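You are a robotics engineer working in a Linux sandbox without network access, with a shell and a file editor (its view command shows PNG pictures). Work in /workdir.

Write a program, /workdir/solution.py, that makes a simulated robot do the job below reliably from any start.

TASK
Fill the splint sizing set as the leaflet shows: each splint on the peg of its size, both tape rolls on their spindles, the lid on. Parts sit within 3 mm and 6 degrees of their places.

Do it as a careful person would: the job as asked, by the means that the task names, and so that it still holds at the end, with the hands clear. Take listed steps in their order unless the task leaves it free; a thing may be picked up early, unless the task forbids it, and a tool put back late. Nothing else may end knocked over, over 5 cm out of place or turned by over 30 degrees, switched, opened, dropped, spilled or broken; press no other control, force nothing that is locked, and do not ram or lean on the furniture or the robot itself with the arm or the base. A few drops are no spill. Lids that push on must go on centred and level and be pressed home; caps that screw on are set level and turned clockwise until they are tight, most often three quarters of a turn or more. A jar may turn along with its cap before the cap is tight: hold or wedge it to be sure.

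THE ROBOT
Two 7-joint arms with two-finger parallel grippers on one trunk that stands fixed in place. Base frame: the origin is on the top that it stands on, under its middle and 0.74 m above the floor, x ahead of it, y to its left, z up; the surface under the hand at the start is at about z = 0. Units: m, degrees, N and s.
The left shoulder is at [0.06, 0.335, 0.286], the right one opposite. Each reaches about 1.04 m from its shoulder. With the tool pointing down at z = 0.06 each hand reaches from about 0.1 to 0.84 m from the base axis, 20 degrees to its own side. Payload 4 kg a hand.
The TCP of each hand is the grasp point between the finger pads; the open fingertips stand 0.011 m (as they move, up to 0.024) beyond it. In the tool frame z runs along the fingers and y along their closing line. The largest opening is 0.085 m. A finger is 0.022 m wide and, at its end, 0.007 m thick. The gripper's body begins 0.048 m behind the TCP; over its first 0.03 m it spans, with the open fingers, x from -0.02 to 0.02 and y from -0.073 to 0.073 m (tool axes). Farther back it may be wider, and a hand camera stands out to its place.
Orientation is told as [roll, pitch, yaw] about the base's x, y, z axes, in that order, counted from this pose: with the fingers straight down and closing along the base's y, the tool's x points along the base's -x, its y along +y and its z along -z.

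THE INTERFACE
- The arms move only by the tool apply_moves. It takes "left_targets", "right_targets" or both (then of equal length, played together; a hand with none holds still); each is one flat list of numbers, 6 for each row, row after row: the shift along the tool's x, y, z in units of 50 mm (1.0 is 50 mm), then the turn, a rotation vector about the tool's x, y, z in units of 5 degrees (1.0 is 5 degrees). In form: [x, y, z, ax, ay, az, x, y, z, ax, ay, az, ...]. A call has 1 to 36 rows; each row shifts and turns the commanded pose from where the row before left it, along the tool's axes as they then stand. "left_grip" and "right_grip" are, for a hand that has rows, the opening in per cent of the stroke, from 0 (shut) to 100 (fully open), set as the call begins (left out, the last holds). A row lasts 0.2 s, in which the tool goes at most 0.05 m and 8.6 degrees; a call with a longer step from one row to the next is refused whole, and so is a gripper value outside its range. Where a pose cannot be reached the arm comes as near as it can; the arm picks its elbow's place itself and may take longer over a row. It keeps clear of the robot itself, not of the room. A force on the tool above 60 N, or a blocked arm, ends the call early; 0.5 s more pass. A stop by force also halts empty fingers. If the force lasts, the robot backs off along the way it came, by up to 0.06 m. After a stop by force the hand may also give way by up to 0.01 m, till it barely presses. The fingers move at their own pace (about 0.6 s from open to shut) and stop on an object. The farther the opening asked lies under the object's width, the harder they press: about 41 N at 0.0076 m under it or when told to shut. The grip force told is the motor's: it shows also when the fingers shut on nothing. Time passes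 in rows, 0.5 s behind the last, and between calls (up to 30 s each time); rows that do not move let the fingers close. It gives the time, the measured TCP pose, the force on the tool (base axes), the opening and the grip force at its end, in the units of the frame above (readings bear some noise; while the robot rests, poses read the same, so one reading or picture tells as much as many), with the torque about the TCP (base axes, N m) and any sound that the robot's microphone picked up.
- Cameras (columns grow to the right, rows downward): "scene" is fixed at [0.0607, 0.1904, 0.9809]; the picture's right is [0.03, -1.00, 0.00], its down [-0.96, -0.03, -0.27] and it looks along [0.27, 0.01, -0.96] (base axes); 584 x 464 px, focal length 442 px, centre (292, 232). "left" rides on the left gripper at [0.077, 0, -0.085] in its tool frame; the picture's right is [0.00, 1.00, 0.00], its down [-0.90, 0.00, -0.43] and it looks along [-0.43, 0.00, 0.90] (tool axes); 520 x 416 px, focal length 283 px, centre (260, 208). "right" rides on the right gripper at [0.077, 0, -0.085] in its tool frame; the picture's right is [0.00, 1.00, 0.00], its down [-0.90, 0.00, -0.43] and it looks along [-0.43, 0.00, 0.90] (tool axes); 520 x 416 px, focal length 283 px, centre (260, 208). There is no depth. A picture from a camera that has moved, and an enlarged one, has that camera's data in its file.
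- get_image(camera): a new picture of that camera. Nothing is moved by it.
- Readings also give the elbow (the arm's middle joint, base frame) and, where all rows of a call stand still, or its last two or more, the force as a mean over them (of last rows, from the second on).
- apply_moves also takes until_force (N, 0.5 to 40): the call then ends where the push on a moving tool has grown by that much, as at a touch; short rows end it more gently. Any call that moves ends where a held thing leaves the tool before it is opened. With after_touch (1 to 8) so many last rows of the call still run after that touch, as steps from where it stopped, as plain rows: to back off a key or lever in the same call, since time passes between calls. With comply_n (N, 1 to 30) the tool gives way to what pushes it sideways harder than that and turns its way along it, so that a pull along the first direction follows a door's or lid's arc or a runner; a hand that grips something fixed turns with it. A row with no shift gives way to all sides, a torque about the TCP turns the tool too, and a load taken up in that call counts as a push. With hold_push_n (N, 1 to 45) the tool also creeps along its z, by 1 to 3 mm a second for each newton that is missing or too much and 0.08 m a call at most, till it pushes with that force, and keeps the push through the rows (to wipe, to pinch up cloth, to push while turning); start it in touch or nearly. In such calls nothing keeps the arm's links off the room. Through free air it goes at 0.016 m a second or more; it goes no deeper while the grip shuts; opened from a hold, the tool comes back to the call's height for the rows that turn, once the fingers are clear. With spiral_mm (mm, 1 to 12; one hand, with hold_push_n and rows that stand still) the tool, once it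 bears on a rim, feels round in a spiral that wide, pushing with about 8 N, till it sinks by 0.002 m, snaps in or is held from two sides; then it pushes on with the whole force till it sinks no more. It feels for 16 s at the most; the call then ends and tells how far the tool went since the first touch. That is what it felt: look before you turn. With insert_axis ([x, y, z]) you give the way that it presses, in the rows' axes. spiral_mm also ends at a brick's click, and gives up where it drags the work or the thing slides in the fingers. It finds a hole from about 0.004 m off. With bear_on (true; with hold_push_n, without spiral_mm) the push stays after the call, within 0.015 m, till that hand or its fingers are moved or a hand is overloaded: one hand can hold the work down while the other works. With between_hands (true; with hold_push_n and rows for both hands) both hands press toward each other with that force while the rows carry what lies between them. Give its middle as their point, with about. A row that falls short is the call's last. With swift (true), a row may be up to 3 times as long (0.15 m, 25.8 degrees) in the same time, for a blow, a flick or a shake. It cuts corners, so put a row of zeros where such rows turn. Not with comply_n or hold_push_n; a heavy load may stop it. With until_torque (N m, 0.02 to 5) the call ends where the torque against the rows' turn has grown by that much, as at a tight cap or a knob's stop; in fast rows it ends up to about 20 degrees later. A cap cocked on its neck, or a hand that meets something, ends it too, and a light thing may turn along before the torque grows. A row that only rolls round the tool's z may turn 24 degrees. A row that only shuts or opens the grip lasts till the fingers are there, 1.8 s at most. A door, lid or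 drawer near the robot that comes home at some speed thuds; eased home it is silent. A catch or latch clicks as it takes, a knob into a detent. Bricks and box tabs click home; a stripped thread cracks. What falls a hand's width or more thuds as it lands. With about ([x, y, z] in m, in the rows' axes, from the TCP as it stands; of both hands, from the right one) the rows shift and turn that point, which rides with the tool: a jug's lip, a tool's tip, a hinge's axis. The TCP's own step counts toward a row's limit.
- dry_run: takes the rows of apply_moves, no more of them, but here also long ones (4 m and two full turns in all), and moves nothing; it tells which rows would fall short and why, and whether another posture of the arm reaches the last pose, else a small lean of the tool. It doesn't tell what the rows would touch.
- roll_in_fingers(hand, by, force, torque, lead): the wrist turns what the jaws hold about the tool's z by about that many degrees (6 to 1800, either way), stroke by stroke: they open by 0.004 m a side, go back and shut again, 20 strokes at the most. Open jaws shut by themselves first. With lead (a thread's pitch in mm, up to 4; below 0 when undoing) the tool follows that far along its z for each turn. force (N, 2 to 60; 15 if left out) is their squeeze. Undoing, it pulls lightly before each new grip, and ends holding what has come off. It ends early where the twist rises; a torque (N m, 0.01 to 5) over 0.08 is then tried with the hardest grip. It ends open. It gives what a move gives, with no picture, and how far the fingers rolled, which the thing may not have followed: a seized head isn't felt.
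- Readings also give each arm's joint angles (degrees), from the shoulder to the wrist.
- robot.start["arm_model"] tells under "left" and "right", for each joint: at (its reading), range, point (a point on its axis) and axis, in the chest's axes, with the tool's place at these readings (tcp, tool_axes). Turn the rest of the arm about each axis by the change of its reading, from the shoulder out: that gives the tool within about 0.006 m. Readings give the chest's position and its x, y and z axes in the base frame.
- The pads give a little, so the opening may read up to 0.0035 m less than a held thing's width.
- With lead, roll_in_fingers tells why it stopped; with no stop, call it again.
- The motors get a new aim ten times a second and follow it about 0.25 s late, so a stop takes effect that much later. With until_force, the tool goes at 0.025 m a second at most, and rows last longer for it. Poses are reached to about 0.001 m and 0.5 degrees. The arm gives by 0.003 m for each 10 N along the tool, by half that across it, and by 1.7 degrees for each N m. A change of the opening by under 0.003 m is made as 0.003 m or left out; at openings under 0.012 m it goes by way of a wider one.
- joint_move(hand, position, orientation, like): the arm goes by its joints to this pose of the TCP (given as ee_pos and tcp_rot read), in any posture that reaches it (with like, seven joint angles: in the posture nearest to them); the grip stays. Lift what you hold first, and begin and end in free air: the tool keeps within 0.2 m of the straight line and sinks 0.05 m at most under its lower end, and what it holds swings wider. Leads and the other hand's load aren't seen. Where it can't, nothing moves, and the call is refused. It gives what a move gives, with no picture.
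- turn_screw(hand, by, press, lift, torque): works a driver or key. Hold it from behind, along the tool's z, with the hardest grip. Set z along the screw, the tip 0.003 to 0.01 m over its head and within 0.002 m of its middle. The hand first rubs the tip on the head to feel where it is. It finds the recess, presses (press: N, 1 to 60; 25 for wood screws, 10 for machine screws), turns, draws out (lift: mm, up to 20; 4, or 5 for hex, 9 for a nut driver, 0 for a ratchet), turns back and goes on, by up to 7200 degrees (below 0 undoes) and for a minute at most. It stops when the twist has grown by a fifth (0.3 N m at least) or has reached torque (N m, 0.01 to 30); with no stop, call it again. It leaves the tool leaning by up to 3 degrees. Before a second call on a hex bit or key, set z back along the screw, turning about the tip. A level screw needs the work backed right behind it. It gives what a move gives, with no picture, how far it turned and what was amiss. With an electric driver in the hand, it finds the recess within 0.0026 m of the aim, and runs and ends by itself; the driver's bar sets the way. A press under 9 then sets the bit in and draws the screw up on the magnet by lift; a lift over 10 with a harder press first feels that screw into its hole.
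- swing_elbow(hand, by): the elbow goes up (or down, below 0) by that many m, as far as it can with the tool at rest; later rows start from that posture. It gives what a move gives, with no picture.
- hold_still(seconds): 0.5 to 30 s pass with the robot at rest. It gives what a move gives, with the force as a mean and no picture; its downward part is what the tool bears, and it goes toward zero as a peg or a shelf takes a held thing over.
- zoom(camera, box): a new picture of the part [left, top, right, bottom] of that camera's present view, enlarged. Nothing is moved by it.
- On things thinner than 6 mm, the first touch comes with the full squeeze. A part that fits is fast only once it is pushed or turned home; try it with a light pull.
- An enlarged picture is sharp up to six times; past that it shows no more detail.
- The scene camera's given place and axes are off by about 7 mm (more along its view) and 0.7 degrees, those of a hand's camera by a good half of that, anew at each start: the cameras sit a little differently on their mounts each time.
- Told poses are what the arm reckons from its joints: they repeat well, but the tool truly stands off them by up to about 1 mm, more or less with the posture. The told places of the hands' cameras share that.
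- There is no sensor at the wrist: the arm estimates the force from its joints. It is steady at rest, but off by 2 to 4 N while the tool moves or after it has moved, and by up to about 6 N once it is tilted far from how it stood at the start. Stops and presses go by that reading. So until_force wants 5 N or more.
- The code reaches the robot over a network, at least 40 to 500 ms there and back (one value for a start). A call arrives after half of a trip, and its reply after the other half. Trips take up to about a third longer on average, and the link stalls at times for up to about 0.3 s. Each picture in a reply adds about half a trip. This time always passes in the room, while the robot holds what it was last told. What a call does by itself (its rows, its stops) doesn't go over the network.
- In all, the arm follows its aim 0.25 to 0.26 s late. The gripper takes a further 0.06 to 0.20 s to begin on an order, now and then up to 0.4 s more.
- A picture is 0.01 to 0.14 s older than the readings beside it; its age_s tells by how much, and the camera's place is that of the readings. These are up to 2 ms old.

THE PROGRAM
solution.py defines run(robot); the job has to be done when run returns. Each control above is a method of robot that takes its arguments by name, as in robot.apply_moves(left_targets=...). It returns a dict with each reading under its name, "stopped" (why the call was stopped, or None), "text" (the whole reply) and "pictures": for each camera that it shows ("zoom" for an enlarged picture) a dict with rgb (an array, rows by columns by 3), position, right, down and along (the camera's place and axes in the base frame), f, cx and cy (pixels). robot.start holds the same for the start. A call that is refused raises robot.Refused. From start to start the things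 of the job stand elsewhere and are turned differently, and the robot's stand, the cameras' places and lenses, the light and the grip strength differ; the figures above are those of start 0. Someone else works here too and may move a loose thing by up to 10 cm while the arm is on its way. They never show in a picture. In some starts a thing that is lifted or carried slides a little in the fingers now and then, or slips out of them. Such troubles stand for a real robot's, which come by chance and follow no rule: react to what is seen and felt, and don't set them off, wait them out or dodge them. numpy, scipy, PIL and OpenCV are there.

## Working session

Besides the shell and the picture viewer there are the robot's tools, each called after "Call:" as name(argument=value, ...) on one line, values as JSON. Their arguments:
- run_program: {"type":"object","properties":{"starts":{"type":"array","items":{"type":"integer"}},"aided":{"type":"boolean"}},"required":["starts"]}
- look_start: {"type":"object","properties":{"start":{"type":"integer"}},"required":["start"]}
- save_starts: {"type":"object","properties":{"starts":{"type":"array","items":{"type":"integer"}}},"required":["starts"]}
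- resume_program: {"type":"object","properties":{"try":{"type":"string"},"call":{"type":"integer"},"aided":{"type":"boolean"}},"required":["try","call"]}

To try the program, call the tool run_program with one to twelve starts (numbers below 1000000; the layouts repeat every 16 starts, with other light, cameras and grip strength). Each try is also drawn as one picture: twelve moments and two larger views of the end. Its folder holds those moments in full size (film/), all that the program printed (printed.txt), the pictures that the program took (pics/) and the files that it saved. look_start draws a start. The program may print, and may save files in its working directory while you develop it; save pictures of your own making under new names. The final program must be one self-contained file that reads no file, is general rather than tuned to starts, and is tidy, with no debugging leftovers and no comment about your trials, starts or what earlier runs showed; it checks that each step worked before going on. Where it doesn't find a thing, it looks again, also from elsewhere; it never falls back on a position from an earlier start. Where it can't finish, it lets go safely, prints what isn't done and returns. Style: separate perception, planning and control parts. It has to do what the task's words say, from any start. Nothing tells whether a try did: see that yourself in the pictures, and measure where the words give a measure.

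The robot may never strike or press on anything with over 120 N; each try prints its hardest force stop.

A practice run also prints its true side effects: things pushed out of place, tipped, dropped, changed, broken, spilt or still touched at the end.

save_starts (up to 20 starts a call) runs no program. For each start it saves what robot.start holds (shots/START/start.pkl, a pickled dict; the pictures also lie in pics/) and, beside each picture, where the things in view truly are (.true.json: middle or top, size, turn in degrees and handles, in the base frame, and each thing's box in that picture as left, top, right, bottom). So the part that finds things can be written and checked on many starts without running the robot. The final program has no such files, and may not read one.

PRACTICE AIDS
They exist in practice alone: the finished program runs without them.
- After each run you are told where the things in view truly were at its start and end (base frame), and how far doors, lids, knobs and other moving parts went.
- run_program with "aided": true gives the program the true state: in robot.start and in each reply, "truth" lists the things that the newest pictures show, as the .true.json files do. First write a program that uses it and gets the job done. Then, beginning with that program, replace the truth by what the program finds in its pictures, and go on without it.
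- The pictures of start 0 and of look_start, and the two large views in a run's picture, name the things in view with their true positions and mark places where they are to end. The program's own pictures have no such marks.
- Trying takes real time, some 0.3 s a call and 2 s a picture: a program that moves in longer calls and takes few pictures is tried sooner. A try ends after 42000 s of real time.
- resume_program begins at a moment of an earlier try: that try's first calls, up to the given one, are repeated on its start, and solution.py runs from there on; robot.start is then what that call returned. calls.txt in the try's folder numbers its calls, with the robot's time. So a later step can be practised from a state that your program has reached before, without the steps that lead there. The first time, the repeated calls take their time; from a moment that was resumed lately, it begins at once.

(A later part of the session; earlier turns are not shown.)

```bash
cd /workdir; sed -n 28,500p src/2_perception.py
```

```text
    """What has been learnt of one camera: how it sits on its mount, and the table's colour."""

    def __init__(self):
        self.mount = np.eye(4)
        self.calibrated = False
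        self.table = np.array([-0.19, -0.15, 5.0])

    def learn_table(self, views):
        pixels = np.concatenate([log_colour(view.smooth[::4, ::4]).reshape(-1, 3) for view in views])
        green = pixels[(pixels[:, 0] + pixels[:, 1] < -0.2) & (pixels[:, 0] < -0.04) & (pixels[:, 2] > 4)]
        if len(green) > 200:
            self.table = np.median(green, 0)


def camera_pose(picture):
    pose = frame(picture["position"])
    axes = np.column_stack([picture["right"], picture["down"], picture["along"]])
    pose[:3, :3] = Rotation.from_matrix(axes).as_matrix()
    return pose


class View:
    """One picture with its camera's geometry and the robot's own parts that hide some of it."""

    def __init__(self, picture, camera, told, robot_solids=()):
        self.camera, self.told = camera, told
        self.robot_solids = list(robot_solids)
        self.smooth = cv2.GaussianBlur(np.asarray(picture["rgb"], np.float32), (0, 0), 0.8)
        self.size = np.array(self.smooth.shape[1::-1])
        self.focal = picture["f"]
        self.centre = np.array([picture["cx"], picture["cy"]]) - 0.5

    @property
    def pose(self):
        return self.told @ self.camera.mount

    @property
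    def eye(self):
        return self.pose[:3, 3]

    def local(self, points):
        pose = self.pose
        return (np.asarray(points) - pose[:3, 3]) @ pose[:3, :3]

    def project(self, points):
        local = self.local(points)
        return self.centre + self.focal * local[..., :2] / np.maximum(local[..., 2:], 0.004)

    def ray(self, pixel):
        ray = self.pose[:3, :3] @ np.append((pixel - self.centre) / self.focal, 1)
        return ray / np.linalg.norm(ray)

    def on_level(self, pixel, height):
        """Where a pixel's ray meets a level plane, or None if it does not."""
        ray = self.ray(pixel)
        return self.eye + ray * (height - self.eye[2]) / ray[2] if ray[2] < -0.15 else None

    def scale(self, point):
        """Pixels to the metre at a point."""
        return self.focal / max(self.local(point)[2], 0.02)

    def contains(self, pixels, border=0):
        return ((pixels >= border) & (pixels <= self.size - 1 - border)).all(-1)

    def sample(self, image, pixels):
        flat = pixels.reshape(-1, 2).clip(-10, 5000).astype(np.float32)
        padded = np.resize(flat, (len(flat) // 512 + 1, 512, 2))
        values = cv2.remap(image, padded, None, cv2.INTER_LINEAR, borderMode=cv2.BORDER_REPLICATE)
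        return values.reshape(-1, *image.shape[2:])[:len(flat)].reshape(pixels.shape[:-1] + image.shape[2:])

    def outline(self, solid, near=0.01):
        """A solid's outline in pixels, without what lies behind the camera."""
        local = self.local(solid.points)
        front, back = local[local[:, 2] >= near], local[local[:, 2] < near]
        if not len(front):
            return np.full((1, 2), -100, np.float32)
        shares = (front[:, None, 2:] - near) / (front[:, None, 2:] - back[:, 2:])
        local = np.concatenate([front, (front[:, None] + shares * (back - front[:, None])).reshape(-1, 3)])
        return cv2.convexHull((self.centre + self.focal * local[:, :2] / local[:, 2:]).astype(np.float32))[:, 0]

    def cover(self, solids, grow=0):
        """Mask of the pixels that the solids cover."""
        mask, (width, height) = np.zeros(self.size[::-1], np.uint8), self.size
        frame_corners = np.float32([(-20, -20), (width + 20, -20), (width + 20, height + 20), (-20, height + 20)])
        for outline in map(self.outline, solids):
            if np.abs(outline).max() > 3000:
                outline = cv2.intersectConvexConvex(outline, frame_corners)[1]
            if outline is not None:
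                cv2.fillConvexPoly(mask, np.round(outline).astype(np.int32), 1)
        return cv2.dilate(mask, np.ones((2 * grow + 1,) * 2, np.uint8)) if grow else mask

    def robot_mask(self):
        return self.cover(self.robot_solids, 2 if self.camera.calibrated else 8)

    @cached_property
    def tint(self):
        """Hue, saturation and log brightness of every pixel."""
        colour = log_colour(self.smooth) - self.camera.table.astype(np.float32)
        a, b = colour[..., 0] + TABLE_TINT[0], colour[..., 1] + TABLE_TINT[1]
        return np.degrees(np.arctan2(b, a)), np.hypot(a, b), colour[..., 2]

    def colour_mask(self, name):
        hue, saturation, level = self.tint
        if name == "print":
            patch = np.ones((15, 15), np.uint8)
            sheet = cv2.morphologyEx(self.colour_mask("paper"), cv2.MORPH_CLOSE, patch, iterations=2)
            return sheet * cv2.dilate(sheet * (cv2.morphologyEx(level, cv2.MORPH_BLACKHAT, patch) > 0.3), patch)
        return np.any([(np.abs(wrap(hue - centre)) <= tolerance) & (saturation >= weak) & (saturation <= strong)
                       & (level >= dark) & (level <= bright)
                       for centre, tolerance, weak, strong, dark, bright in COLOURS[name]], 0).astype(np.float32)

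    @cached_property
    def gradients(self):
        return [cv2.Sobel(self.smooth, cv2.CV_32F, *order, ksize=1) / 2 for order in ((1, 0), (0, 1))]

    @cached_property
    def edge_floor(self):
        """Least slope that counts as an edge and not as grain."""
        return max(1.5, 2.5 * np.median(np.linalg.norm(self.gradients[0][::3, ::3], axis=-1)))

    def slope(self, pixels, normals):
        dx, dy = (self.sample(gradient, pixels) for gradient in self.gradients)
        return np.linalg.norm(dx * normals[..., :1] + dy * normals[..., 1:], axis=-1)

    def find_edges(self, pixels, normals, reach):
        """Offset along each normal to the clearest edge nearby, and whether there is one."""
        steps = np.arange(-reach - 0.5, reach + 0.75, 0.5)
        slope = self.slope(pixels[:, None] + steps[:, None] * normals[:, None], normals[:, None])
        before, middle, after = slope[:, :-2], slope[:, 1:-1], slope[:, 2:]
        peaks = (middle >= before) & (middle >= after) & (middle > self.edge_floor)
        merit = peaks * np.sqrt(middle) * np.exp(-0.5 * (steps[1:-1] / reach) ** 2)
        rows, best = np.arange(len(pixels)), merit.argmax(1)
        a, b, c = before[rows, best], middle[rows, best], after[rows, best]
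        fine = np.clip(0.5 * (a - c) / np.minimum(a - 2 * b + c, -1e-6), -1, 1)
        return steps[1:-1][best] + 0.5 * fine, peaks.any(1)

    def best_shift(self, pixels, normals, reach):
        """The shift of a whole outline that lays it best on the picture's edges."""
        steps = np.linspace(-reach, reach, 2 * int(min(reach / 1.2, 20)) + 1)
        shifts = np.stack(np.meshgrid(steps, steps), -1).reshape(-1, 2)
        every = max(1, len(pixels) // 120)
        slope = self.slope(pixels[::every] + shifts[:, None], normals[::every])
        return shifts[np.minimum(slope, 5 * self.edge_floor).mean(1).argmax()]


def bearing(view, point):
    """The side from which a view shows a point."""
    x, y, _ = view.eye - point
    return np.degrees(np.arctan2(y, x))


# ---- fitting a shape's outline to the edges in pictures --------------------------------

SOFT_EDGE = 0.4 * MM        # the sheen on a round wall blurs its outline


@dataclass
class Fit:
    pose: np.ndarray
    support: float
    seen: float


def outline_samples(view, solids, hidden, see_through=False):
    """Visible points on the solids' outlines, their normals in the picture, and the share seen."""
    points, normals, total = [np.zeros((0, 3))], [np.zeros((0, 2))], 0
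    ranges = [np.linalg.norm(solid.points.mean(0) - view.eye) for solid in solids]
    large = [np.ptp(solid.points, axis=0).max() > 0.1 for solid in solids]
    order = sorted(range(len(solids)), key=lambda k: (
        large[k], -solids[k].points[:, 2].mean() if large[k] else ranges[k] - solids[k].flat))
    hidden = hidden.copy()
    for solid in (solids[k] for k in order):
        if view.local(solid.points)[:, 2].min() < 0.01:
            continue
        pixels = view.project(solid.points)
        first = cv2.convexHull(pixels.astype(np.float32), returnPoints=False)[:, 0]
        second = np.roll(first, -1)
        sides = pixels[second] - pixels[first]
        lengths = np.linalg.norm(sides, axis=1) + 1e-9
        ends = np.concatenate([[0], np.cumsum(lengths)])
        along = np.arange(0, ends[-1] - 1e-6, np.clip(ends[-1] / 60, 1.5, 5))
        side = np.searchsorted(ends, along, "right") - 1
        share = ((along - ends[side]) / lengths[side])[:, None]
        spots = solid.points[first[side]] * (1 - share) + solid.points[second[side]] * share
        pixels = view.project(spots)
        visible = view.contains(pixels, 4) & (view.sample(hidden, pixels) == 0)
        total += len(spots)
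        points.append(spots[visible])
        normals.append((sides[side, ::-1] * (1, -1) / lengths[side, None])[visible])
        if not solid.flat and not see_through:
            hidden |= view.cover([solid], 2)
    points = np.concatenate(points)
    return points, np.concatenate(normals), len(points) / max(total, 1)


def nearer(view, solids, point):
    """Those of the solids that could hide something at a point."""
    lines = point + np.linspace(0.02, 1, 60)[:, None] * (view.eye - point)
    return [solid for solid in solids
            if (gaps := solid.distance(lines, 0.2)).argmin() > 0 or gaps[0] < 0]


def fit_outline(views, shape, pose, shift, turn, reach, blockers=(), axes=None, search=0.0, slack=0.25 * MM):
    """Refines a pose. `shift` and `turn` are how far it may be off along and about `axes`,
    `reach` is how far edges are sought at first, and `search` how far the whole outline.
    The fit's support is the share of the outline that has an edge within `slack`."""
    axes = np.eye(3) if axes is None else axes
    middle = np.concatenate([solid.points for solid in shape]).mean(0)
    spread = np.concatenate([np.broadcast_to(shift, 3), np.radians(np.broadcast_to(turn, 3))]) + 1e-7
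    masks = [view.robot_mask() | view.cover(nearer(view, blockers, carry(pose, middle)), 3) for view in views]
    total, support, seen = np.zeros(6), 0.0, 0.0
    stages = [None] * bool(search) + [1.0, 1.0, 0.6, 0.4, 0.25, 0.15, 0.0, 0.0]
    for stage in stages:
        pivot, solids = carry(pose, middle), placed(shape, pose)
        rows, offsets, widths, shares = [], [], [], []
        for view, mask in zip(views, masks):
            points, normals, share = outline_samples(view, solids, mask)
            shares.append(share)
            if len(points) < 8:
                continue
            pixels, local = view.project(points), view.local(points)
            width = max(2.5, (stage or 0) * reach * view.scale(pivot))
            if stage is None:
                offset = normals @ view.best_shift(pixels, normals, max(3, search * view.scale(pivot)))
            else:
                offset, found = view.find_edges(pixels, normals, width)
                offset = np.where(found, offset, np.nan)
            depth = local[:, 2:]
            pull = np.hstack([normals, -(normals * local[:, :2]).sum(1, keepdims=True) / depth])
            pull = (view.focal / depth * pull) @ view.pose[:3, :3].T
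            rows.append(np.hstack([pull @ axes, np.cross(points - pivot, pull) @ axes]))
            offsets.append(offset)
            widths.append(np.full(len(points), width))
        if not rows:
            return Fit(pose, 0.0, 0.0)
        rows, offsets, widths = np.concatenate(rows), np.concatenate(offsets), np.concatenate(widths)
        found = ~np.isnan(offsets)
        step = robust_step(rows[found], offsets[found], widths[found] / 4, total, spread)
        total += step
        pose = frame(pivot) @ twist(axes @ step[:3], axes @ step[3:]) @ frame(-pivot) @ pose
        near = np.clip(slack * max(view.scale(pivot) for view in views), 1.0, 6 * slack / MM)
        support = np.count_nonzero(np.abs(offsets[found] - rows[found] @ step) < near) / len(offsets)
        seen = max(shares)
    return Fit(pose, support, seen)


def robust_step(rows, offsets, widths, so_far, spread):
    """Least-squares step that discounts stray edges and is drawn back to the first guess."""
    step, prior = np.zeros(6), 1 / spread ** 2
    for ease in (4, 2, 1, 1, 1):
        weights = 1 / (1 + ((offsets - rows @ step) / (ease * widths)) ** 2) ** 2
        step = np.linalg.solve((rows.T * weights) @ rows + np.diag(prior),
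                               (rows.T * weights) @ offsets - prior * so_far)
    return step


def fit_stand(views, world, guess=None, reach=3 * MM, search=0.0, free=False, blockers=()):
    """The stand's pose; `free` lets its height and tilt take up an uncalibrated camera's error."""
    guess = world.stand if guess is None else guess
    level = frame((*guess[:2, 3], 0), yaw_of(guess))
    on_it = [part for part in world.parts if part.seated and part.kind != "lid"]
    shape = [BASE_SHAPE, PLATE_SHAPE] + [post for k, post in enumerate(POST_SHAPES)
                                         if all(part.post != k for part in on_it)]
    shape += [part.shape[0].at(part.seat) for part in on_it]
    shift, turn = ((0.02, 0.02, 4 * MM), (0.5, 0.5, 5)) if free else ((0.02, 0.02, 0.1 * MM), (0.02, 0.02, 5))
    others = world.fixtures() + world.part_solids(without=on_it + [world.lid]) + list(blockers)
    return fit_outline(views, shape, level, shift, turn, reach, others, search=search)


def calibrate_mount(camera, views, poses):
    """Finds the mount that makes several views of the stand agree; returns the stand's pose."""
    marks = np.array([(x, y, z) for x in (-0.1, 0.1) for y in (-0.05, 0.05) for z in (0.02, 0.05)])
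    measured = [view.local(carry(pose, marks)) for view, pose in zip(views, poses)]
    first = frame((*poses[0][:2, 3], 0), yaw_of(poses[0]))

    def unpack(x):
        return twist(x[:3], x[3:6]), first @ frame((x[6], x[7], 0), np.degrees(x[8]))

    def misfit(x):
        mount, stand = unpack(x)
        errors = [carry(view.told @ mount, local) - carry(stand, marks) for view, local in zip(views, measured)]
        return np.concatenate([np.ravel(errors) / (0.4 * MM), x[:3] / (3 * MM), x[3:6] / np.radians(0.3)])

    camera.mount, stand = unpack(least_squares(misfit, np.zeros(9), x_scale=0.001).x)
    camera.calibrated = True
    return stand


# ---- finding the large things: colour votes of all views on a grid over the table ----------

class Votes:
    """For each cell of the table and a height, the share of views that see a colour there."""
    CELL = 5 * MM
    CORNER = np.array([-0.3, -0.7])
    COUNT = (280, 320)

    def __init__(self, views):
        self.views = views
        self.open = [1 - view.robot_mask().astype(np.float32) for view in views]
        self.masks, self.maps = {}, {}

    def place(self, index):
        return self.CORNER + self.CELL * np.array(np.unravel_index(index, self.COUNT))

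    def level(self, colour, height):
        if colour not in self.masks:
            self.masks[colour] = [np.dstack([view.colour_mask(colour) * free, free])
                                  for view, free in zip(self.views, self.open)]
        if (colour, height) not in self.maps:
            cells = np.moveaxis(np.indices(self.COUNT), 0, -1) * self.CELL + self.CORNER
            points = np.dstack([cells, np.full(self.COUNT, height)])
            tally = np.zeros(self.COUNT + (2,), np.float32)
            for view, mask in zip(self.views, self.masks[colour]):
                pixels = view.project(points)
                steep = view.eye[2] - height > 0.45 * np.linalg.norm(cells - view.eye[:2], axis=-1)
                tally += view.sample(mask, pixels) * (view.contains(pixels) & steep)[..., None]
            self.maps[colour, height] = tally[..., 0] / (tally[..., 1] + 0.3)
        return self.maps[colour, height]

    def search(self, marks, period):
        """Best level pose for marks (x, y, z in mm, colour, weight), and its score."""
        pad, best = 60, (-np.inf, None)
        maps = {key: np.pad(self.level(key[0], key[1] * MM), pad) for key in {(m[3], m[2]) for m in marks}}
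        spots = np.array([(m[0], m[1], 0) for m in marks]) * MM
        for yaw in range(0, period, 3):
            score = np.zeros(self.COUNT, np.float32)
            cells = np.round(carry(frame(yaw=yaw), spots)[:, :2] / self.CELL).astype(int) + pad
            for (i, j), (_, _, z, colour, weight) in zip(cells, marks):
                score += weight * maps[colour, z][i:i + self.COUNT[0], j:j + self.COUNT[1]]
            if score.max() > best[0]:
                best = score.max(), frame((*self.place(score.argmax()), 0), yaw)
        return best[1], best[0] / sum(max(m[4], 0) for m in marks)

    def bare_table(self):
        """Points with nothing but table round them."""
        bare = ndimage.minimum_filter(ndimage.uniform_filter(self.level("table", 0.0), 13), 9) > 0.4
        cells = np.argwhere(bare[::6, ::6]) * 6
        return np.c_[self.CORNER + cells * self.CELL, np.zeros(len(cells))]

    def cartons(self):
        """Boxes round the large patches of cardboard."""
        labels, count = ndimage.label(ndimage.binary_opening(self.level("carton", 0.07) > 0.7, np.ones((9, 9))))
        boxes = []
        for k in range(1, count + 1):
            corners = cv2.boxPoints(cv2.minAreaRect(np.argwhere(labels == k).astype(np.float32)))
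            corners = self.CORNER + corners * self.CELL
            boxes.append(Solid([(x, y, z) for x, y in corners for z in (0, 0.135)]))
        return boxes


def border(half_x, half_y, spacing):
    xs = np.linspace(-half_x, half_x, round(2 * half_x / spacing) + 1)
    ys = np.linspace(-half_y, half_y, round(2 * half_y / spacing) + 1)
    return [(x, y) for x in xs for y in (-half_y, half_y)] + [(x, y) for x in (-half_x, half_x) for y in ys[1:-1]]


def stand_marks(world):
    marks = [(x, y, 22, "plate", 1) for x, y in border(117, 53, 26)]
    marks += [(x, y, 22, "plate", -1) for x, y in border(131, 67, 28)]
    for part in world.parts[:-1]:
        x, y = part.seat[:2, 3] / MM
        if part.seated:
            marks.append((x, y, 44, part.colour, 2))
        else:
            marks.append((x, y, 44, "skin", 3 if part.kind == "splint" else -3))
    return marks


def lid_marks():
    marks = [(x, 0, 85, "navy", 5) for x in range(-28, 29, 8)]
    marks += [(x, y, 85, "navy", -2) for x, y in border(46, 20, 20)]
    return marks + [(x, y, 70, "glass", 0.7) for x, y in border(115, 50, 35)]


def find_leaflet(votes, world):
    """The pose at which the leaflet's face covers the most print and the least else."""
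    known, merits = world.stand_solids() + world.part_solids(), []
    for view in votes.views:
        merit = np.maximum(2 * view.colour_mask("print"), 1.1 * view.colour_mask("paper")) - 1
        merits.append((merit * (1 - (view.robot_mask() | view.cover(known, 4))))[::4, ::4])

    def pose(x):
        return frame((x[0], x[1], 0), 300 * x[2])

    def loss(x):
        face, total = LEAFLET_FACE.at(pose(x)), 0.0
        for view, merit in zip(votes.views, merits):
            corners = np.round(view.outline(face) / 4).astype(np.int32)
            total -= (merit * cv2.fillConvexPoly(np.zeros(merit.shape, np.uint8), corners, 1)).sum()
        return total

    density = ndimage.uniform_filter(votes.level("print", LEAFLET_RISE * MM / 2), 45)
    middle = votes.place(density.argmax())
    simplices = [np.append(middle, yaw / 300) + 0.06 * np.eye(4, 3) for yaw in range(0, 360, 45)]
    best = min((minimize(loss, simplex[-1], method="Nelder-Mead",
                         options={"initial_simplex": simplex, "xatol": 2 * MM, "fatol": np.inf})
                for simplex in simplices), key=lambda result: result.fun)
    if best.fun > -1000:
        return None
    leaflet = pose(best.x)
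    for reach in (10 * MM, 6 * MM):
        leaflet = fit_outline(votes.views, [LEAFLET_FACE], leaflet, (0.02, 0.02, 0.1 * MM), (0.02, 0.02, 6), reach,
                              known + TRUNK).pose
    return frame((*leaflet[:2, 3], 0), yaw_of(leaflet))


def find_stand(votes, world):
    pose, score = votes.search(stand_marks(world), 360)
    return pose if score > 0.35 else None


def find_lid(votes):
    pose, score = votes.search(lid_marks(), 180)
    return pose if score > 0.35 else None


def fit_lid(views, world, guess, reach=3 * MM, search=0.0, free=False):
    """The lid's pose: first from its dark handle, then with its faint walls as well."""
    shift, turn = ((0.02, 0.02, 0.01), (5, 5, 5)) if free else ((0.02, 0.02, 0.1 * MM), (0.02, 0.02, 5))
    handle = fit_outline(views, LID_SHAPE[1:], guess, shift, turn, reach, search=search, slack=SOFT_EDGE)
    whole = fit_outline(views, LID_SHAPE, handle.pose, shift, turn, (3 if free else 1.5) * MM, world.fixtures())
    return Fit(whole.pose, handle.support, handle.seen)


# ---- finding parts by their colour ----------------------------------------------------------

@dataclass
class Patch:
    """A patch of one colour in a view, and the point that it shows if its height is as expected."""
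    view: View
    outline: np.ndarray
    pixel: np.ndarray
    point: np.ndarray

    def misses(self, point):
        """How far the patch's line of sight passes from a point."""
        return np.linalg.norm(np.cross(point - self.view.eye, self.view.ray(self.pixel)))


@dataclass
class Sighting:
    pose: np.ndarray
    middle: np.ndarray
    score: float


def accounted_for(view, part, world, anywhere):
    """Mask of what is known not to be the part; `anywhere` leaves room for its lying on the stand."""
    solids = world.fixtures()
    if not anywhere or part.colour == "white":
        solids += world.stand_solids()
    if part.colour in ("black", "blue") and world.lid.pose is not None:
        solids.append(world.lid.body.at(world.lid.pose))
    solids += [other.body.at(world.seat_of(other)) for other in world.parts[:-1]
               if other.seated and other is not part and (other.colour == part.colour or not anywhere)]
    return view.robot_mask() | view.cover(solids, 2)


def centroid(outline):
    moments = cv2.moments(outline)
    return np.array([moments["m10"], moments["m01"]]) / max(moments["m00"], 1e-9)


def patches(view, part, mask, height):
    """Those patches of a mask that are about as large as the part would be at a height."""
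    mask = cv2.morphologyEx(mask, cv2.MORPH_CLOSE, np.ones((3, 3)))
    if part.kind == "lid":
        mask = cv2.morphologyEx(mask, cv2.MORPH_OPEN, np.ones((int(0.009 * view.focal / view.eye[2]) | 1,) * 2))
    narrow, _, long = np.sort(np.ptp(part.body.points, axis=0))
    found = []
    for contour in cv2.findContours(mask.astype(np.uint8), cv2.RETR_EXTERNAL, cv2.CHAIN_APPROX_SIMPLE)[0]:
        outline = cv2.convexHull(contour)[:, 0].astype(np.float32)
        if (area := cv2.contourArea(outline)) < 6:
```

```bash
cd /workdir; sed -n 1,380p src/4_control.py
```

```text
# ======================================================================================
# CONTROL
# ======================================================================================

SQUEEZE = 4.5 * MM          # how far under a part's width the fingers are told to close
TOUCH = 8.0                 # newtons that count as a touch
ROWS_PER_CALL = 36
ATTEMPTS = 12               # how often one part is gone to before the next one has its turn
TURNS = 3                   # how many turns a part may have in vain


class Setback(Exception):
    """A step has not worked out: the part is looked at again and the step is planned anew."""


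class Lost(Setback):
    """A part has been searched for in vain."""


class Blocked(Setback):
    """No hand can take a part where it lies."""


MISHAPS = (Setback, ArithmeticError, ValueError, RuntimeError, cv2.error)


def command(robot, control, **arguments):
    try:
        return getattr(robot, control)(**arguments)
    except robot.Refused as refusal:
        raise Setback(f"the robot refused a call ({refusal})") from None


class Arm:
    """One arm with its camera: sends poses to it as rows and keeps its readings."""

    def __init__(self, robot, side):
        self.robot, self.side, self.camera = robot, side, Camera()
        self.note(robot.start)
        self.aim = self.tool
        self.camera_in_tool = inverse(self.tool) @ camera_pose(robot.start["pictures"][side])
        self.load, self.hold, self.sighted = None, None, None
        self.trail, self.dead_ends = [], 0

    def note(self, reply):
        side = self.side
        self.tool = frame(reply[f"{side}_ee_pos"])
        self.tool[:3, :3] = Rotation.from_euler("xyz", reply[f"{side}_tcp_rot"], degrees=True).as_matrix()
        self.tool = self.tool @ TOOL_DOWN
        self.opening = reply[f"{side}_gripper_width"]
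        self.squeeze = reply[f"{side}_grasp_force"]
        self.elbow = np.array(reply[f"{side}_elbow"])
        self.angles = reply[f"{side}_joint angles"] * JOINT_SIGNS[side]
        self.roll = self.angles[6]

    def rows(self, tools):
        rows = []
        for before, after in zip([self.aim, *tools], tools):
            step = inverse(before) @ after
            rows += [*step[:3, 3] / 0.05, *Rotation.from_matrix(step[:3, :3]).as_rotvec(degrees=True) / 5]
        return {f"{self.side}_targets": [round(float(value), 6) for value in rows]}

    def reaches(self, tools):
        return "would fall short" not in command(self.robot, "dry_run", **self.rows(tools))["text"]

    def follow(self, tools, opening=None, **guard):
        """Moves through some poses; returns why the move was stopped, or None."""
        grip = {} if opening is None else {f"{self.side}_grip": float(np.clip(100 * opening / STROKE, 0, 100))}
        reply = command(self.robot, "apply_moves", **self.rows(tools), **grip, **guard)
        self.note(reply)
        (length,), (angle,) = step_sizes(np.array([self.tool, tools[-1]]))
        astray = reply["stopped"] or length > 2.5 * MM or angle > 1.5
        self.aim = self.tool if astray else between(tools[-1], self.tool, 0.4)
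        return reply["stopped"]

    def move(self, tools, opening=None):
        for first in range(0, len(tools), ROWS_PER_CALL):
            if reason := self.follow(tools[first:first + ROWS_PER_CALL], opening):
                raise Setback(f"the {self.side} arm was stopped ({reason})")

    def glide(self, goal, step=0.035):
        self.move(line(self.aim, goal, step))

    def feel_towards(self, goal, force=TOUCH):
        """Moves gently, slowest at the end, until a touch; returns how far short of the goal it is."""
        way = (self.aim - goal)[:3, 3]
        length = np.linalg.norm(way)
        near = shifted(goal, way * min(1.0, 8 * MM / length))
        self.follow(line(self.aim, near, max(4 * MM, length / 28)) + line(near, goal, 1.5 * MM), until_force=force)
        return (self.tool - goal)[:3, 3] @ way / length

    def set_opening(self, opening):
        self.follow([self.aim], opening)

    def settle(self):
        self.note(command(self.robot, "hold_still", seconds=0.5))

    def turn_joints(self, goal, angles):
        orientation = Rotation.from_matrix((goal @ TOOL_DOWN)[:3, :3]).as_euler("xyz", degrees=True)
        reply = command(self.robot, "joint_move", hand=self.side, position=goal[:3, 3].tolist(),
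                        orientation=orientation.tolist(), like=(angles * JOINT_SIGNS[self.side]).tolist())
        self.note(reply)
        self.aim = self.tool if reply["stopped"] else goal

    @property
    def twisted(self):
        """Whether the arm has wandered from the posture that the planner reckons with."""
        return abs(self.angles[2]) > 35 or np.linalg.norm(self.elbow - Posture(self.side, self.tool).elbow[0]) > 0.07

    @property
    def solids(self):
        return arm_solids(self.side, self.tool, self.elbow, self.opening)

    @property
    def points(self):
        return body_points(self.opening, self.load, self.hold)

    @property
    def load_width(self):
        return self.load.width_in(self.hold)

    @property
    def gripping(self):
        return self.squeeze > 5 and self.opening > self.load_width - SQUEEZE + 0.7 * MM


class Robot:
    """Both arms and the cameras: one arm works while the other is parked."""

    def __init__(self, robot, planner):
        self.robot, self.planner = robot, planner
        self.arms = {side: Arm(robot, side) for side in SIDES}
        self.scene_camera = Camera()
        self.active = self.arms[SIDES[0]]

    def view_of(self, picture, arm=None):
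        solids = [solid for other in self.arms.values() if other is not arm for solid in other.solids]
        if arm is None:
            return View(picture, self.scene_camera, camera_pose(picture), solids)
        return View(picture, arm.camera, arm.tool @ arm.camera_in_tool, solids + arm.solids[:7] + arm.solids[-1:])

    def look(self, arm=None):
        """A new picture from a hand's camera, once the hand has come to rest, or from the scene camera."""
        if arm is not None:
            arm.settle()
        name = "scene" if arm is None else arm.side
        return self.view_of(command(self.robot, "get_image", camera=name)["pictures"][name], arm)

    def zoom(self, arm, wide, point, radius):
        """An enlarged picture round a point of the present view."""
        half = wide.size / 2 * np.clip(2 * radius * wide.scale(point) / wide.size[1], 1 / 6, 0.8)
        centre = np.clip(wide.project(point), half, wide.size - half)
        box = [int(value) for value in (*(centre - half), *(centre + half))]
        return self.view_of(command(self.robot, "zoom", camera=arm.side, box=box)["pictures"]["zoom"], arm)

    def starts(self):
        return {side: arm.aim for side, arm in self.arms.items()}

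    def travel(self, arm, goal, opening=None):
        """Takes an arm to a pose by a clear path, once the other arm is out of its way."""
        self.park(self.arms[other_side(arm.side)])
        self.active = arm
        self.drive(arm, goal, opening)

    def park(self, arm):
        goal = self.planner.parking[arm.side]
        if np.linalg.norm((arm.aim - goal)[:3, 3]) > 0.02:
            self.drive(arm, goal)

    def drive(self, arm, goal, opening=None):
        points = body_points(max(arm.opening, opening or 0), arm.load, arm.hold)
        start = arm.aim
        path = self.planner.route(self.obstacles(arm), start, goal, arm.roll, points) or []
        for tools in np.array_split(path, len(path) // 24 + 1):
            if not len(tools) or not arm.reaches(tools):
                self.untwist(arm)
                if not len(tools) or not arm.reaches(tools):
                    self.planner.refused.append((arm.side, goal))
                    self.back_out(arm)
                    raise Setback(f"the {arm.side} arm has no way there")
            arm.move(tools, opening)
            if arm.twisted:
                self.untwist(arm)
        arm.trail, arm.dead_ends = [start] + path, 0

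    def obstacles(self, arm):
        return self.planner.obstacles(arm.side, [arm.load], self.arms[other_side(arm.side)].solids)

    def untwist(self, arm):
        """Brings an arm back into its elbow-up posture, where there is room for that."""
        here = arm.aim
        if (way := self.planner.untwist(self.obstacles(arm), here, arm.angles, arm.points)) is not None:
            with suppress(Setback):
                arm.turn_joints(*way)
            if np.linalg.norm((arm.aim - here)[:3, 3]) > MM:
                arm.glide(here)

    def back_out(self, arm):
        """An arm that finds no way on, time and again, goes back the way it came."""
        arm.dead_ends += 1
        if arm.dead_ends >= 2 and arm.trail:
            points = arm.points
            stops, arm.trail = [arm.aim] + [lifted(tool, points) for tool in arm.trail[::-1]], []
            self.planner.refused.append((arm.side, arm.aim))
            arm.move([tool for a, b in zip(stops, stops[1:]) for tool in line(a, b, 0.045)])

    def go_and_face(self, target, distance, seen_from=(), subject=None, only=None):
        """Aims a hand's camera at a target; returns that arm."""
        for _ in range(4):
            starts = self.starts() if only is None else {only.side: only.aim}
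            choice = next(self.planner.viewpoints(target, distance, starts, (only or self.active).side,
                                                  seen_from, subject), None)
            if choice is None:
                break
            try:
                self.travel(self.arms[choice[0]], choice[1], 0.06)
                return self.active
            except Setback:
                self.planner.refused.append(choice)
        raise Setback("there is no viewpoint to be had")


class Looking:
    """Moves the cameras about and keeps the world up to date."""

    def __init__(self, robot, world):
        self.robot, self.world = robot, world
        self.recent = []

    def survey(self):
        """Each hand looks all round from on high; from that the large things and the parts are placed."""
        robot, world, views = self.robot, self.world, []
        for height, rolls, lean in ((0.38, (135, 45, -45, -135), 0), (0.45, (150, 75, 0, -75, -150), 12)):
            for arm in robot.arms.values():
                position = (*arm.aim[:2, 3], height)
                swing = Posture(arm.side, arm.aim).angles[0, 0]
                arm.glide(shifted(arm.aim, UP * (height - arm.aim[2, 3])))
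                for roll in np.copysign(1, arm.roll) * np.array(rolls):
                    goal = tool_pose(position, swing + 180 - roll, lean)
                    arm.move(arc(arm.side, arm.aim, goal, arm.roll, body_points(STROKE), 0))
                    views.append(robot.look(arm))
            views.append(robot.look())
            for camera in {view.camera for view in views}:
                camera.learn_table([view for view in views if view.camera is camera])
            votes = Votes(views)
            world.stand, world.lid.pose = find_stand(votes, world), find_lid(votes)
            world.leaflet = find_leaflet(votes, world)
            if all(pose is not None for pose in (world.stand, world.lid.pose, world.leaflet)):
                break
        world.cartons, world.bare = votes.cartons(), votes.bare_table()
        if world.stand is None or world.leaflet is None:
            raise Setback("the stand or the leaflet is nowhere to be seen")
        for part in world.parts[:-1]:
            part.pose = next((match.pose for match in standing(views, part, world)), None)
        self.recent = views

    def picture(self, arm, subject=None):
        """A new picture; the parts in it, but for the subject, are noted on the way."""
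        view = self.robot.look(arm)
        self.recent = self.recent[-11:] + [view]
        if arm.camera.calibrated:
            track_parts(view, self.world, subject)
        return view

    def calibrate(self, arm):
        """Learns how a hand's camera sits from views of the stand from three sides."""
        views, poses = [], []
        for _ in range(9):
            middle = carry(self.world.stand, UP * PLATE_TOP)
            self.robot.go_and_face(middle, 0.25, [bearing(view, middle) for view in views], only=arm)
            view = self.picture(arm)
            fit = fit_stand([view], self.world, reach=4 * MM, search=14 * MM, free=True)
            if fit.support < 0.6 or (poses and apart(fit.pose, poses[0]) > 0.028):
                self.seek_stand(arm)
                views, poses = [], []
                continue
            views.append(view)
            poses.append(fit.pose)
            if len(views) == 3:
                self.world.stand = calibrate_mount(arm.camera, views, poses)
                return
        raise Setback("the stand cannot be made out")

    def overview(self, target, only=None):
        """Yields wide views of a place from several sides."""
        seen_from = []
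        for _ in range(3):
            view = self.picture(self.robot.go_and_face(target, 0.38, seen_from, only=only))
            seen_from.append(bearing(view, target))
            yield view

    def seek_stand(self, arm):
        """Finds the stand again after it has been moved, and with it what sits on it."""
        world, views = self.world, []
        riders = [part for part in world.parts if part.pose is not None and world.on_stand(part)]
        for view in self.overview(world.stand[:3, 3], arm):
            views.append(view)
            if (guess := find_stand(Votes(views), world)) is not None:
                fit = fit_stand([view], world, guess, 4 * MM, 12 * MM, free=not arm.camera.calibrated)
                if fit.support > 0.6:
                    before, world.stand = world.stand, frame((*fit.pose[:2, 3], 0), yaw_of(fit.pose))
                    for part in riders:
                        part.pose = world.stand @ inverse(before) @ part.pose
                    return
        raise Setback("the stand cannot be found")

    def check_stand(self, arm, view):
        """Refines the stand's pose from a view; it is a setback if the stand is plainly not there any more."""
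        world = self.world
        load = [] if arm.load in (None, world.lid) else placed(arm.load.shape[:1], arm.tool @ arm.hold)
        supports = []
        for search in (0, 12 * MM):
            fit = fit_stand([view], world, search=search, blockers=load)
            if fit.seen < 0.15:
                return
            if fit.support > 0.6:
                world.stand = frame((*fit.pose[:2, 3], 0), yaw_of(fit.pose))
                return
            supports.append(fit.support)
        if supports[0] < 0.4:
            world.stand_moved = True
            raise Setback("the stand is not where it was")

    def locate(self, part):
        """Measures a part from close by, and searches for it if it is not where it was."""
        if part.pose is not None:
            if part.doubtful:
                part.doubtful = False
                self.examine(part)
            if self.inspect(part, patience=2):
                return
        last, rejected = part.pose, []
        try:
            for views in self.search_views(last):
                for pose in self.guesses(views, part, last):
                    if all(apart(pose, other) > 0.02 for other in rejected):
                        part.pose = pose
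                        with suppress(Setback):
                            if self.inspect(part) or (self.examine(part) and self.inspect(part)):
                                last = part.pose
                                return
                        rejected.append(pose)
                part.pose = None
        finally:
            part.pose = last
        raise Lost(f"the {part.name} cannot be found")

    def guesses(self, views, part, last):
        """Where a lost part may be: standing somewhere, on its seat, or wherever its colour shows."""
        world = self.world
        poses = [match.pose for match in standing(views, part, world)[:2]]
        if last is not None and apart(last, world.seat_of(part)) < 0.04:
            poses.append(world.seat_of(part))
        centre = (world.stand if last is None else last)[:3, 3]
        points = [patch.point for view in views for patch in stray_patches(view, part, world, part.centre[2])]
        points.sort(key=lambda point: np.linalg.norm(point - centre))
        return poses + [frame(point * (1, 1, 0)) for point in points[:2] if np.linalg.norm(point - centre) < 0.6]

    def search_views(self, last):
        """Yields fresh sets of views, first of where a part was last, then of the table round it."""
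        yield self.recent[-1:]
        centre = (self.world.stand if last is None else last)[:3, 3] * (1, 1, 0)
        targets = [centre]
        for spot in sorted(self.world.bare, key=lambda spot: np.linalg.norm(spot - centre)):
            if len(targets) < 7 and all(np.linalg.norm(spot - other) > 0.28 for other in targets):
                targets.append(spot)
        for target in targets:
            with suppress(Setback):
                for view in itertools.islice(self.overview(target), 3 if target is centre else 2):
                    yield [view]
            yield [self.robot.look()]

    def inspect(self, part, patience=1):
        """Looks at a part from close by, from more sides while its spin is in doubt. False if it is not there."""
        world, arm = self.world, self.robot.active
        seen_from, total, hits, misses = [], np.zeros(360), 0, 0
        while hits + misses < 5 and misses < hits + patience:
            try:
                if (hits, misses) == (1, 0) and world.on_stand(part):
```

```bash
cd /workdir; sed -n 380,720p src/4_control.py
```

```text
                if (hits, misses) == (1, 0) and world.on_stand(part):
                    arm = self.face(part, behind(part.pose))
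                elif seen_from or not self.faces(arm, part):
                    arm = self.face(part, seen_from)
            except Setback:
                if hits:
                    break
                raise
            before, view = part.pose, self.measure(arm, part)
            seen_from.append(bearing(self.recent[-1], part.middle))
            if view is None:
                misses += 1
                continue
            hits += 1
            if part.kind != "splint" or not part.upright:
                return True
            scores = spin_scores(view, part, world)
            total = scores + total * (apart(before, part.pose) < 4 * MM)
            if (yaw := best_spin(scores)) is not None or (yaw := best_spin(total)) is not None:
                part.pose = part.pose @ frame(yaw=yaw - part.yaw)
                if hits > 1 or world.in_place(part) or not world.on_stand(part):
                    return True
        return hits > misses

    def examine(self, part):
        """Makes out a part that may lie any way, from close views of several sides. False if it is not there."""
        world, last, found, views, seen_from = self.world, part.pose, [], [], []
        while len(seen_from) < min(4, len(found) + 2):
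            arm = self.face(part, seen_from)
            wide = self.picture(arm, part)
            seen_from.append(bearing(wide, part.middle))
            patch = min(stray_patches(wide, part, world, part.middle[2]), default=None,
                        key=lambda patch: patch.misses(part.middle))
            if patch is None or patch.misses(part.middle) > (0.05 if found else 0.13):
                continue
            found.append(patch)
            views.append(self.robot.zoom(arm, wide, patch.point, 0.06))
            part.pose = shifted(part.pose, crossing(found) - part.middle)
            if len(found) > 1 and (fit := fit_fallen(found, views, part, world)).support > 0.6:
                part.pose = fit.pose
                return True
        part.pose = last
        return False

    def review(self):
        """Looks over the filled stand from its front; what does not look right counts as not seated."""
        world = self.world
        arm = self.face_point(carry(world.stand, UP * PEG_TOP), 0.26, behind(world.stand, 40))
        wide = self.picture(arm)
        self.check_stand(arm, wide)
        for part in world.parts[:-1]:
            part.pose = world.seat_of(part)
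            close = self.robot.zoom(arm, wide, part.middle, 0.04)
            if (pose := confirm(wide, close, part, world)) is not None:
                part.pose = pose
                if part.kind == "splint" and (yaw := best_spin(spin_scores(close, part, world))) is not None:
                    part.pose = pose @ frame(yaw=yaw - part.yaw)
            part.seated = pose is not None and world.in_place(part)
        world.reviewed = True

    def face(self, part, seen_from=(), only=None):
        return self.face_point(part.middle, 0.28 if part.kind == "lid" else 0.24, seen_from, part, only)

    def face_point(self, target, distance, seen_from, subject=None, only=None):
        """Aims a calibrated camera at a point; returns its arm."""
        arm = self.robot.go_and_face(target, distance, seen_from, subject, only)
        if not arm.camera.calibrated:
            self.calibrate(arm)
            self.robot.go_and_face(target, distance, seen_from, subject, arm)
        return arm

    @staticmethod
    def faces(arm, part):
        """Whether a hand's camera has a part close in front of it already."""
        x, y, z = carry(inverse(arm.tool), part.middle)
        return arm.camera.calibrated and np.hypot(x, y) < 0.02 and 0.06 < z < 0.2

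    def measure(self, arm, part):
        """Updates a part's pose from where the hand is; returns the close view, or None if it is not there."""
        world, wide = self.world, self.picture(arm, part)
        if world.on_stand(part):
            self.check_stand(arm, wide)
        last, guesses = part.pose, [part.pose]
        nearest = min((match.pose for match in standing([wide], part, world)), default=None,
                      key=lambda pose: apart(pose, last))
        if nearest is not None and apart(nearest, last) < 0.15:
            guesses.insert(0 if part.on_table else 1, nearest)
        for part.pose in guesses:
            close = self.robot.zoom(arm, wide, part.middle, 0.055 if part.kind == "lid" else 0.045)
            if (pose := confirm(wide, close, part, world)) is not None:
                part.pose = pose
                return close
        part.pose = last
        return None


class Handling:
    """Picks parts up, carries them and puts them down, checking each step."""

    def __init__(self, robot, looking, planner, world):
        self.robot, self.looking, self.planner, self.world = robot, looking, planner, world

    def transfer(self, part, aside=False):
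        """One move of a part: to its seat, or to a spot from where it can be taken better."""
        plan = self.planner.transfer(part, self.robot.starts(), self.robot.active.side, aside)
        if plan is None:
            self.planner.refused.clear()
            raise Blocked(f"no hand can take the {part.name}")
        arm = self.robot.arms[plan.side]
        if not arm.camera.calibrated:
            self.looking.measure(self.looking.face(part, only=arm), part)
            return self.transfer(part, aside)
        self.pick(arm, part, plan)
        if plan.spin is None:
            self.put_down(arm, plan.goal)
        else:
            self.put_on_stand(arm, plan.spin)

    def pick(self, arm, part, plan):
        grasp, points, before = plan.grasp, body_points(plan.opening), part.pose
        self.robot.travel(arm, drawn_back(grasp, points), plan.opening)
        view = self.looking.measure(arm, part)
        if view is None:
            self.planner.refused.append((arm.side, grasp))
            raise Setback(f"the {part.name} does not show where it was")
        (length,), (angle,) = step_sizes(np.array([before, part.pose]))
        if length > 6 * MM or angle > 10:
            raise Setback(f"the {part.name} has been moved")
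        grasp = part.pose @ inverse(before) @ grasp
        if self.planner.obstacles(arm.side, [part], tight=plan.tight).access(grasp, points, SPARE / 3) < -1.5 * MM:
            raise Setback(f"something is in the way at the {part.name}")
        if not arm.reaches(line(arm.aim, grasp)):
            self.planner.refused.append((arm.side, grasp))
            raise Setback(f"the {part.name} is out of reach this way")
        arm.glide(grasp @ frame(-UP * 0.07))
        if arm.feel_towards(grasp) > 3 * MM:
            self.planner.refused.append((arm.side, grasp))
            raise Setback(f"the fingers met something at the {part.name}")
        self.grip(arm, part)
        arm.glide(shifted(arm.aim, UP * 0.035), 8 * MM)
        arm.glide(lifted(arm.aim, arm.points))

    def grip(self, arm, part):
        opened, width = arm.opening, part.width_in(inverse(arm.tool) @ part.pose)
        arm.set_opening(width - SQUEEZE)
        arm.load, arm.hold, arm.sighted = part, inverse(arm.tool) @ part.pose, None
        arm.hold[1, 3] -= carry(arm.hold, part.centre)[1]
        if not arm.gripping or arm.opening > width + 3 * MM:
            arm.load = None
            arm.set_opening(opened)
            raise Setback(f"the fingers have missed the {part.name}")
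        self.world.reviewed &= part.kind == "lid"
        self.check_hold(arm, self.robot.look(arm))

    def check_hold(self, arm, wide):
        """Sees whether the held part has slid in the fingers since the last look, and allows for that."""
        part = arm.load
        if not arm.gripping:
            raise Setback(f"the {part.name} has slipped out")
        close = self.robot.zoom(arm, wide, arm.tool[:3, 3] + 8 * MM * arm.tool[:3, 2], 0.045)
        fit = fit_held(close, part, arm.tool, arm.hold)
        if fit.support < 0.6:
            return
        now, first = inverse(arm.tool) @ fit.pose, arm.sighted is None
        before = arm.hold if first else arm.sighted
        (length,), (angle,) = step_sizes(np.array([before @ frame(part.centre), now @ frame(part.centre)]))
        noise = 2.5 if first else 1.0 if part.kind == "splint" else 0.0
        if length > noise * MM or angle > 1.2 * noise:
            arm.hold, arm.sighted = now @ inverse(before) @ arm.hold, now
        elif first:
            arm.sighted = now

    def hover(self, arm, goal):
        """Carries the held part over a goal; returns the picture taken there."""
        part = arm.load
        self.robot.travel(arm, lifted(goal @ inverse(arm.hold), arm.points))
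        part.pose = arm.tool @ arm.hold
        view = self.looking.picture(arm, part)
        self.check_hold(arm, view)
        return view

    def room_at(self, arm, goal):
        """Whether the hand can leave the held part at a goal and open there."""
        obstacles, points = self.planner.obstacles(arm.side, [arm.load]), body_points(arm.load_width + PLAY)
        return obstacles.access(goal @ inverse(arm.hold), points, SPARE / 3) > -2 * MM

    def put_on_stand(self, arm, spin):
        part, world = arm.load, self.world
        clear, play = (0.085 - LEDGE, 3 * MM) if part.kind == "lid" else (PEG_TOP - PLATE_TOP + 6 * MM, 8 * MM)
        for _ in range(4):
            if not self.room_at(arm, world.seat_of(part, spin)):
                break
            self.looking.check_stand(arm, self.hover(arm, world.seat_of(part, spin)))
            goal = world.seat_of(part, spin)
            if apart(goal @ inverse(arm.hold), arm.aim) < 5 * MM:
                if self.lower(arm, goal, clear) < play:
                    return self.let_go(arm, goal)
                arm.glide(lifted(arm.aim, arm.points), 0.015)
        raise Setback(f"the {part.name} does not go on")

    def put_down(self, arm, goal):
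        part = arm.load
        self.hover(arm, goal)
        taken = min(solid.distance(carry(goal, part.shape[0].points)).min() for solid in self.world.solids([part]))
        if taken < 0 or not self.room_at(arm, goal) or self.lower(arm, goal, 0.06) > 6 * MM:
            raise Setback(f"something lies where the {part.name} was to go")
        self.let_go(arm, goal)

    @staticmethod
    def lower(arm, goal, clear):
        """Lowers the held part until it rests; returns how far above its goal that is."""
        tool, beyond = goal @ inverse(arm.hold), 2 * MM
        arm.glide(shifted(tool, UP * (arm.aim - tool)[2, 3]))
        arm.glide(shifted(tool, UP * clear), 0.02)
        return arm.feel_towards(shifted(tool, -UP * beyond)) - beyond

    @staticmethod
    def let_go(arm, pose):
        opening = arm.load_width + PLAY
        arm.load.pose, arm.load = pose, None
        arm.set_opening(opening)
        arm.glide(drawn_back(arm.aim, body_points(opening)), 0.02)

    def recover(self):
        """After a setback: the hand comes up, and what it still holds goes down on a free spot."""
        arm = self.robot.active
        if (part := arm.load) is not None:
            part.pose = arm.tool @ arm.hold
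            if not arm.gripping:
                part.pose, arm.load = frame(part.pose[:3, 3] * (1, 1, 0), part.yaw), None
                part.doubtful, self.world.reviewed = True, False
        if lowest(arm.aim, arm.points) < CRUISE - 5 * MM:
            arm.follow(line(arm.aim, lifted(arm.aim, arm.points), 0.015))
        if arm.load is not None:
            if (goal := self.planner.set_down(arm.side, arm.aim, part, arm.hold)) is None:
                raise Setback(f"there is no room to put the {part.name} down")
            self.put_down(arm, goal)

    def stand_down(self):
        """Ends with empty hands that touch nothing; as a last resort the load is lowered where it is."""
        for _ in range(3):
            with suppress(*MISHAPS):
                return self.recover()
        arm = self.robot.active
        if arm.load is not None:
            with suppress(*MISHAPS):
                arm.feel_towards(shifted(arm.aim, -UP * lowest(arm.aim, arm.points)))
                self.let_go(arm, arm.tool @ arm.hold)


class Job:
    """The steps of the leaflet, each repeated until the pictures show that it is done."""

    def __init__(self, robot):
        self.world = World()
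        self.planner = Planner(self.world)
        self.robot = Robot(robot, self.planner)
        self.looking = Looking(self.robot, self.world)
        self.handling = Handling(self.robot, self.looking, self.planner, self.world)

    def run(self):
        self.looking.survey()
        self.planner.choose_parking()
        failures = Counter()
        for _ in range(4 * len(self.world.parts)):
            waiting = [part for part in self.world.parts if self.is_due(part) and failures[part] < TURNS]
            if not waiting:
                return
            part = min(waiting, key=lambda part: failures[part])
            self.work_on(part)
            failures[part] += self.is_due(part)

    def is_due(self, part):
        return not part.seated and (part is not self.world.lid or self.world.filled)

    def work_on(self, part):
        """Goes to a part again and again until it is seen in its place, or has had its turn."""
        mishaps = Counter()
        self.planner.refused.clear()
        for _ in range(ATTEMPTS):
            if not self.is_due(part) or mishaps[Lost] or mishaps[Blocked] > 3:
                return
            try:
                self.advance(part)
            except MISHAPS as mishap:
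                print(f"{part.name}: {mishap}")
                mishaps[type(mishap)] += 1
                part.doubtful |= sum(mishaps.values()) % 3 == 0

    def advance(self, part):
        """Looks at a part and, if it is not in its place, makes the next move with it."""
        world = self.world
        self.handling.recover()
        if world.stand_moved:
            self.looking.seek_stand(self.robot.active)
            world.stand_moved = False
        self.looking.locate(part)
        part.seated = world.in_place(part) and (part is not world.lid or world.reviewed)
        if part.seated:
            return
        if part is world.lid and not world.reviewed:
            if not part.on_table:
                return self.handling.transfer(part, aside=True)
            self.looking.review()
        if self.is_due(part):
            try:
                self.handling.transfer(part)
            except Blocked:
                if not self.make_room(part):
                    raise

    def make_room(self, part):
        """Moves a part that is in the way of another one to a free spot. False if there is none to move."""
        for other in self.planner.neighbours(part):
            with suppress(Blocked, Lost):
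                other.seated = False
                self.looking.locate(other)
                self.handling.transfer(other, aside=True)
                return True
        return False


def run(robot):
    job = Job(robot)
    try:
        job.run()
    except MISHAPS as mishap:
        print(f"Stopped: {mishap}")
    job.handling.stand_down()
    left = [part.name for part in job.world.parts if not part.seated]
    print("Not done: " + ", ".join(left) if left else "The set is filled and closed.")
```

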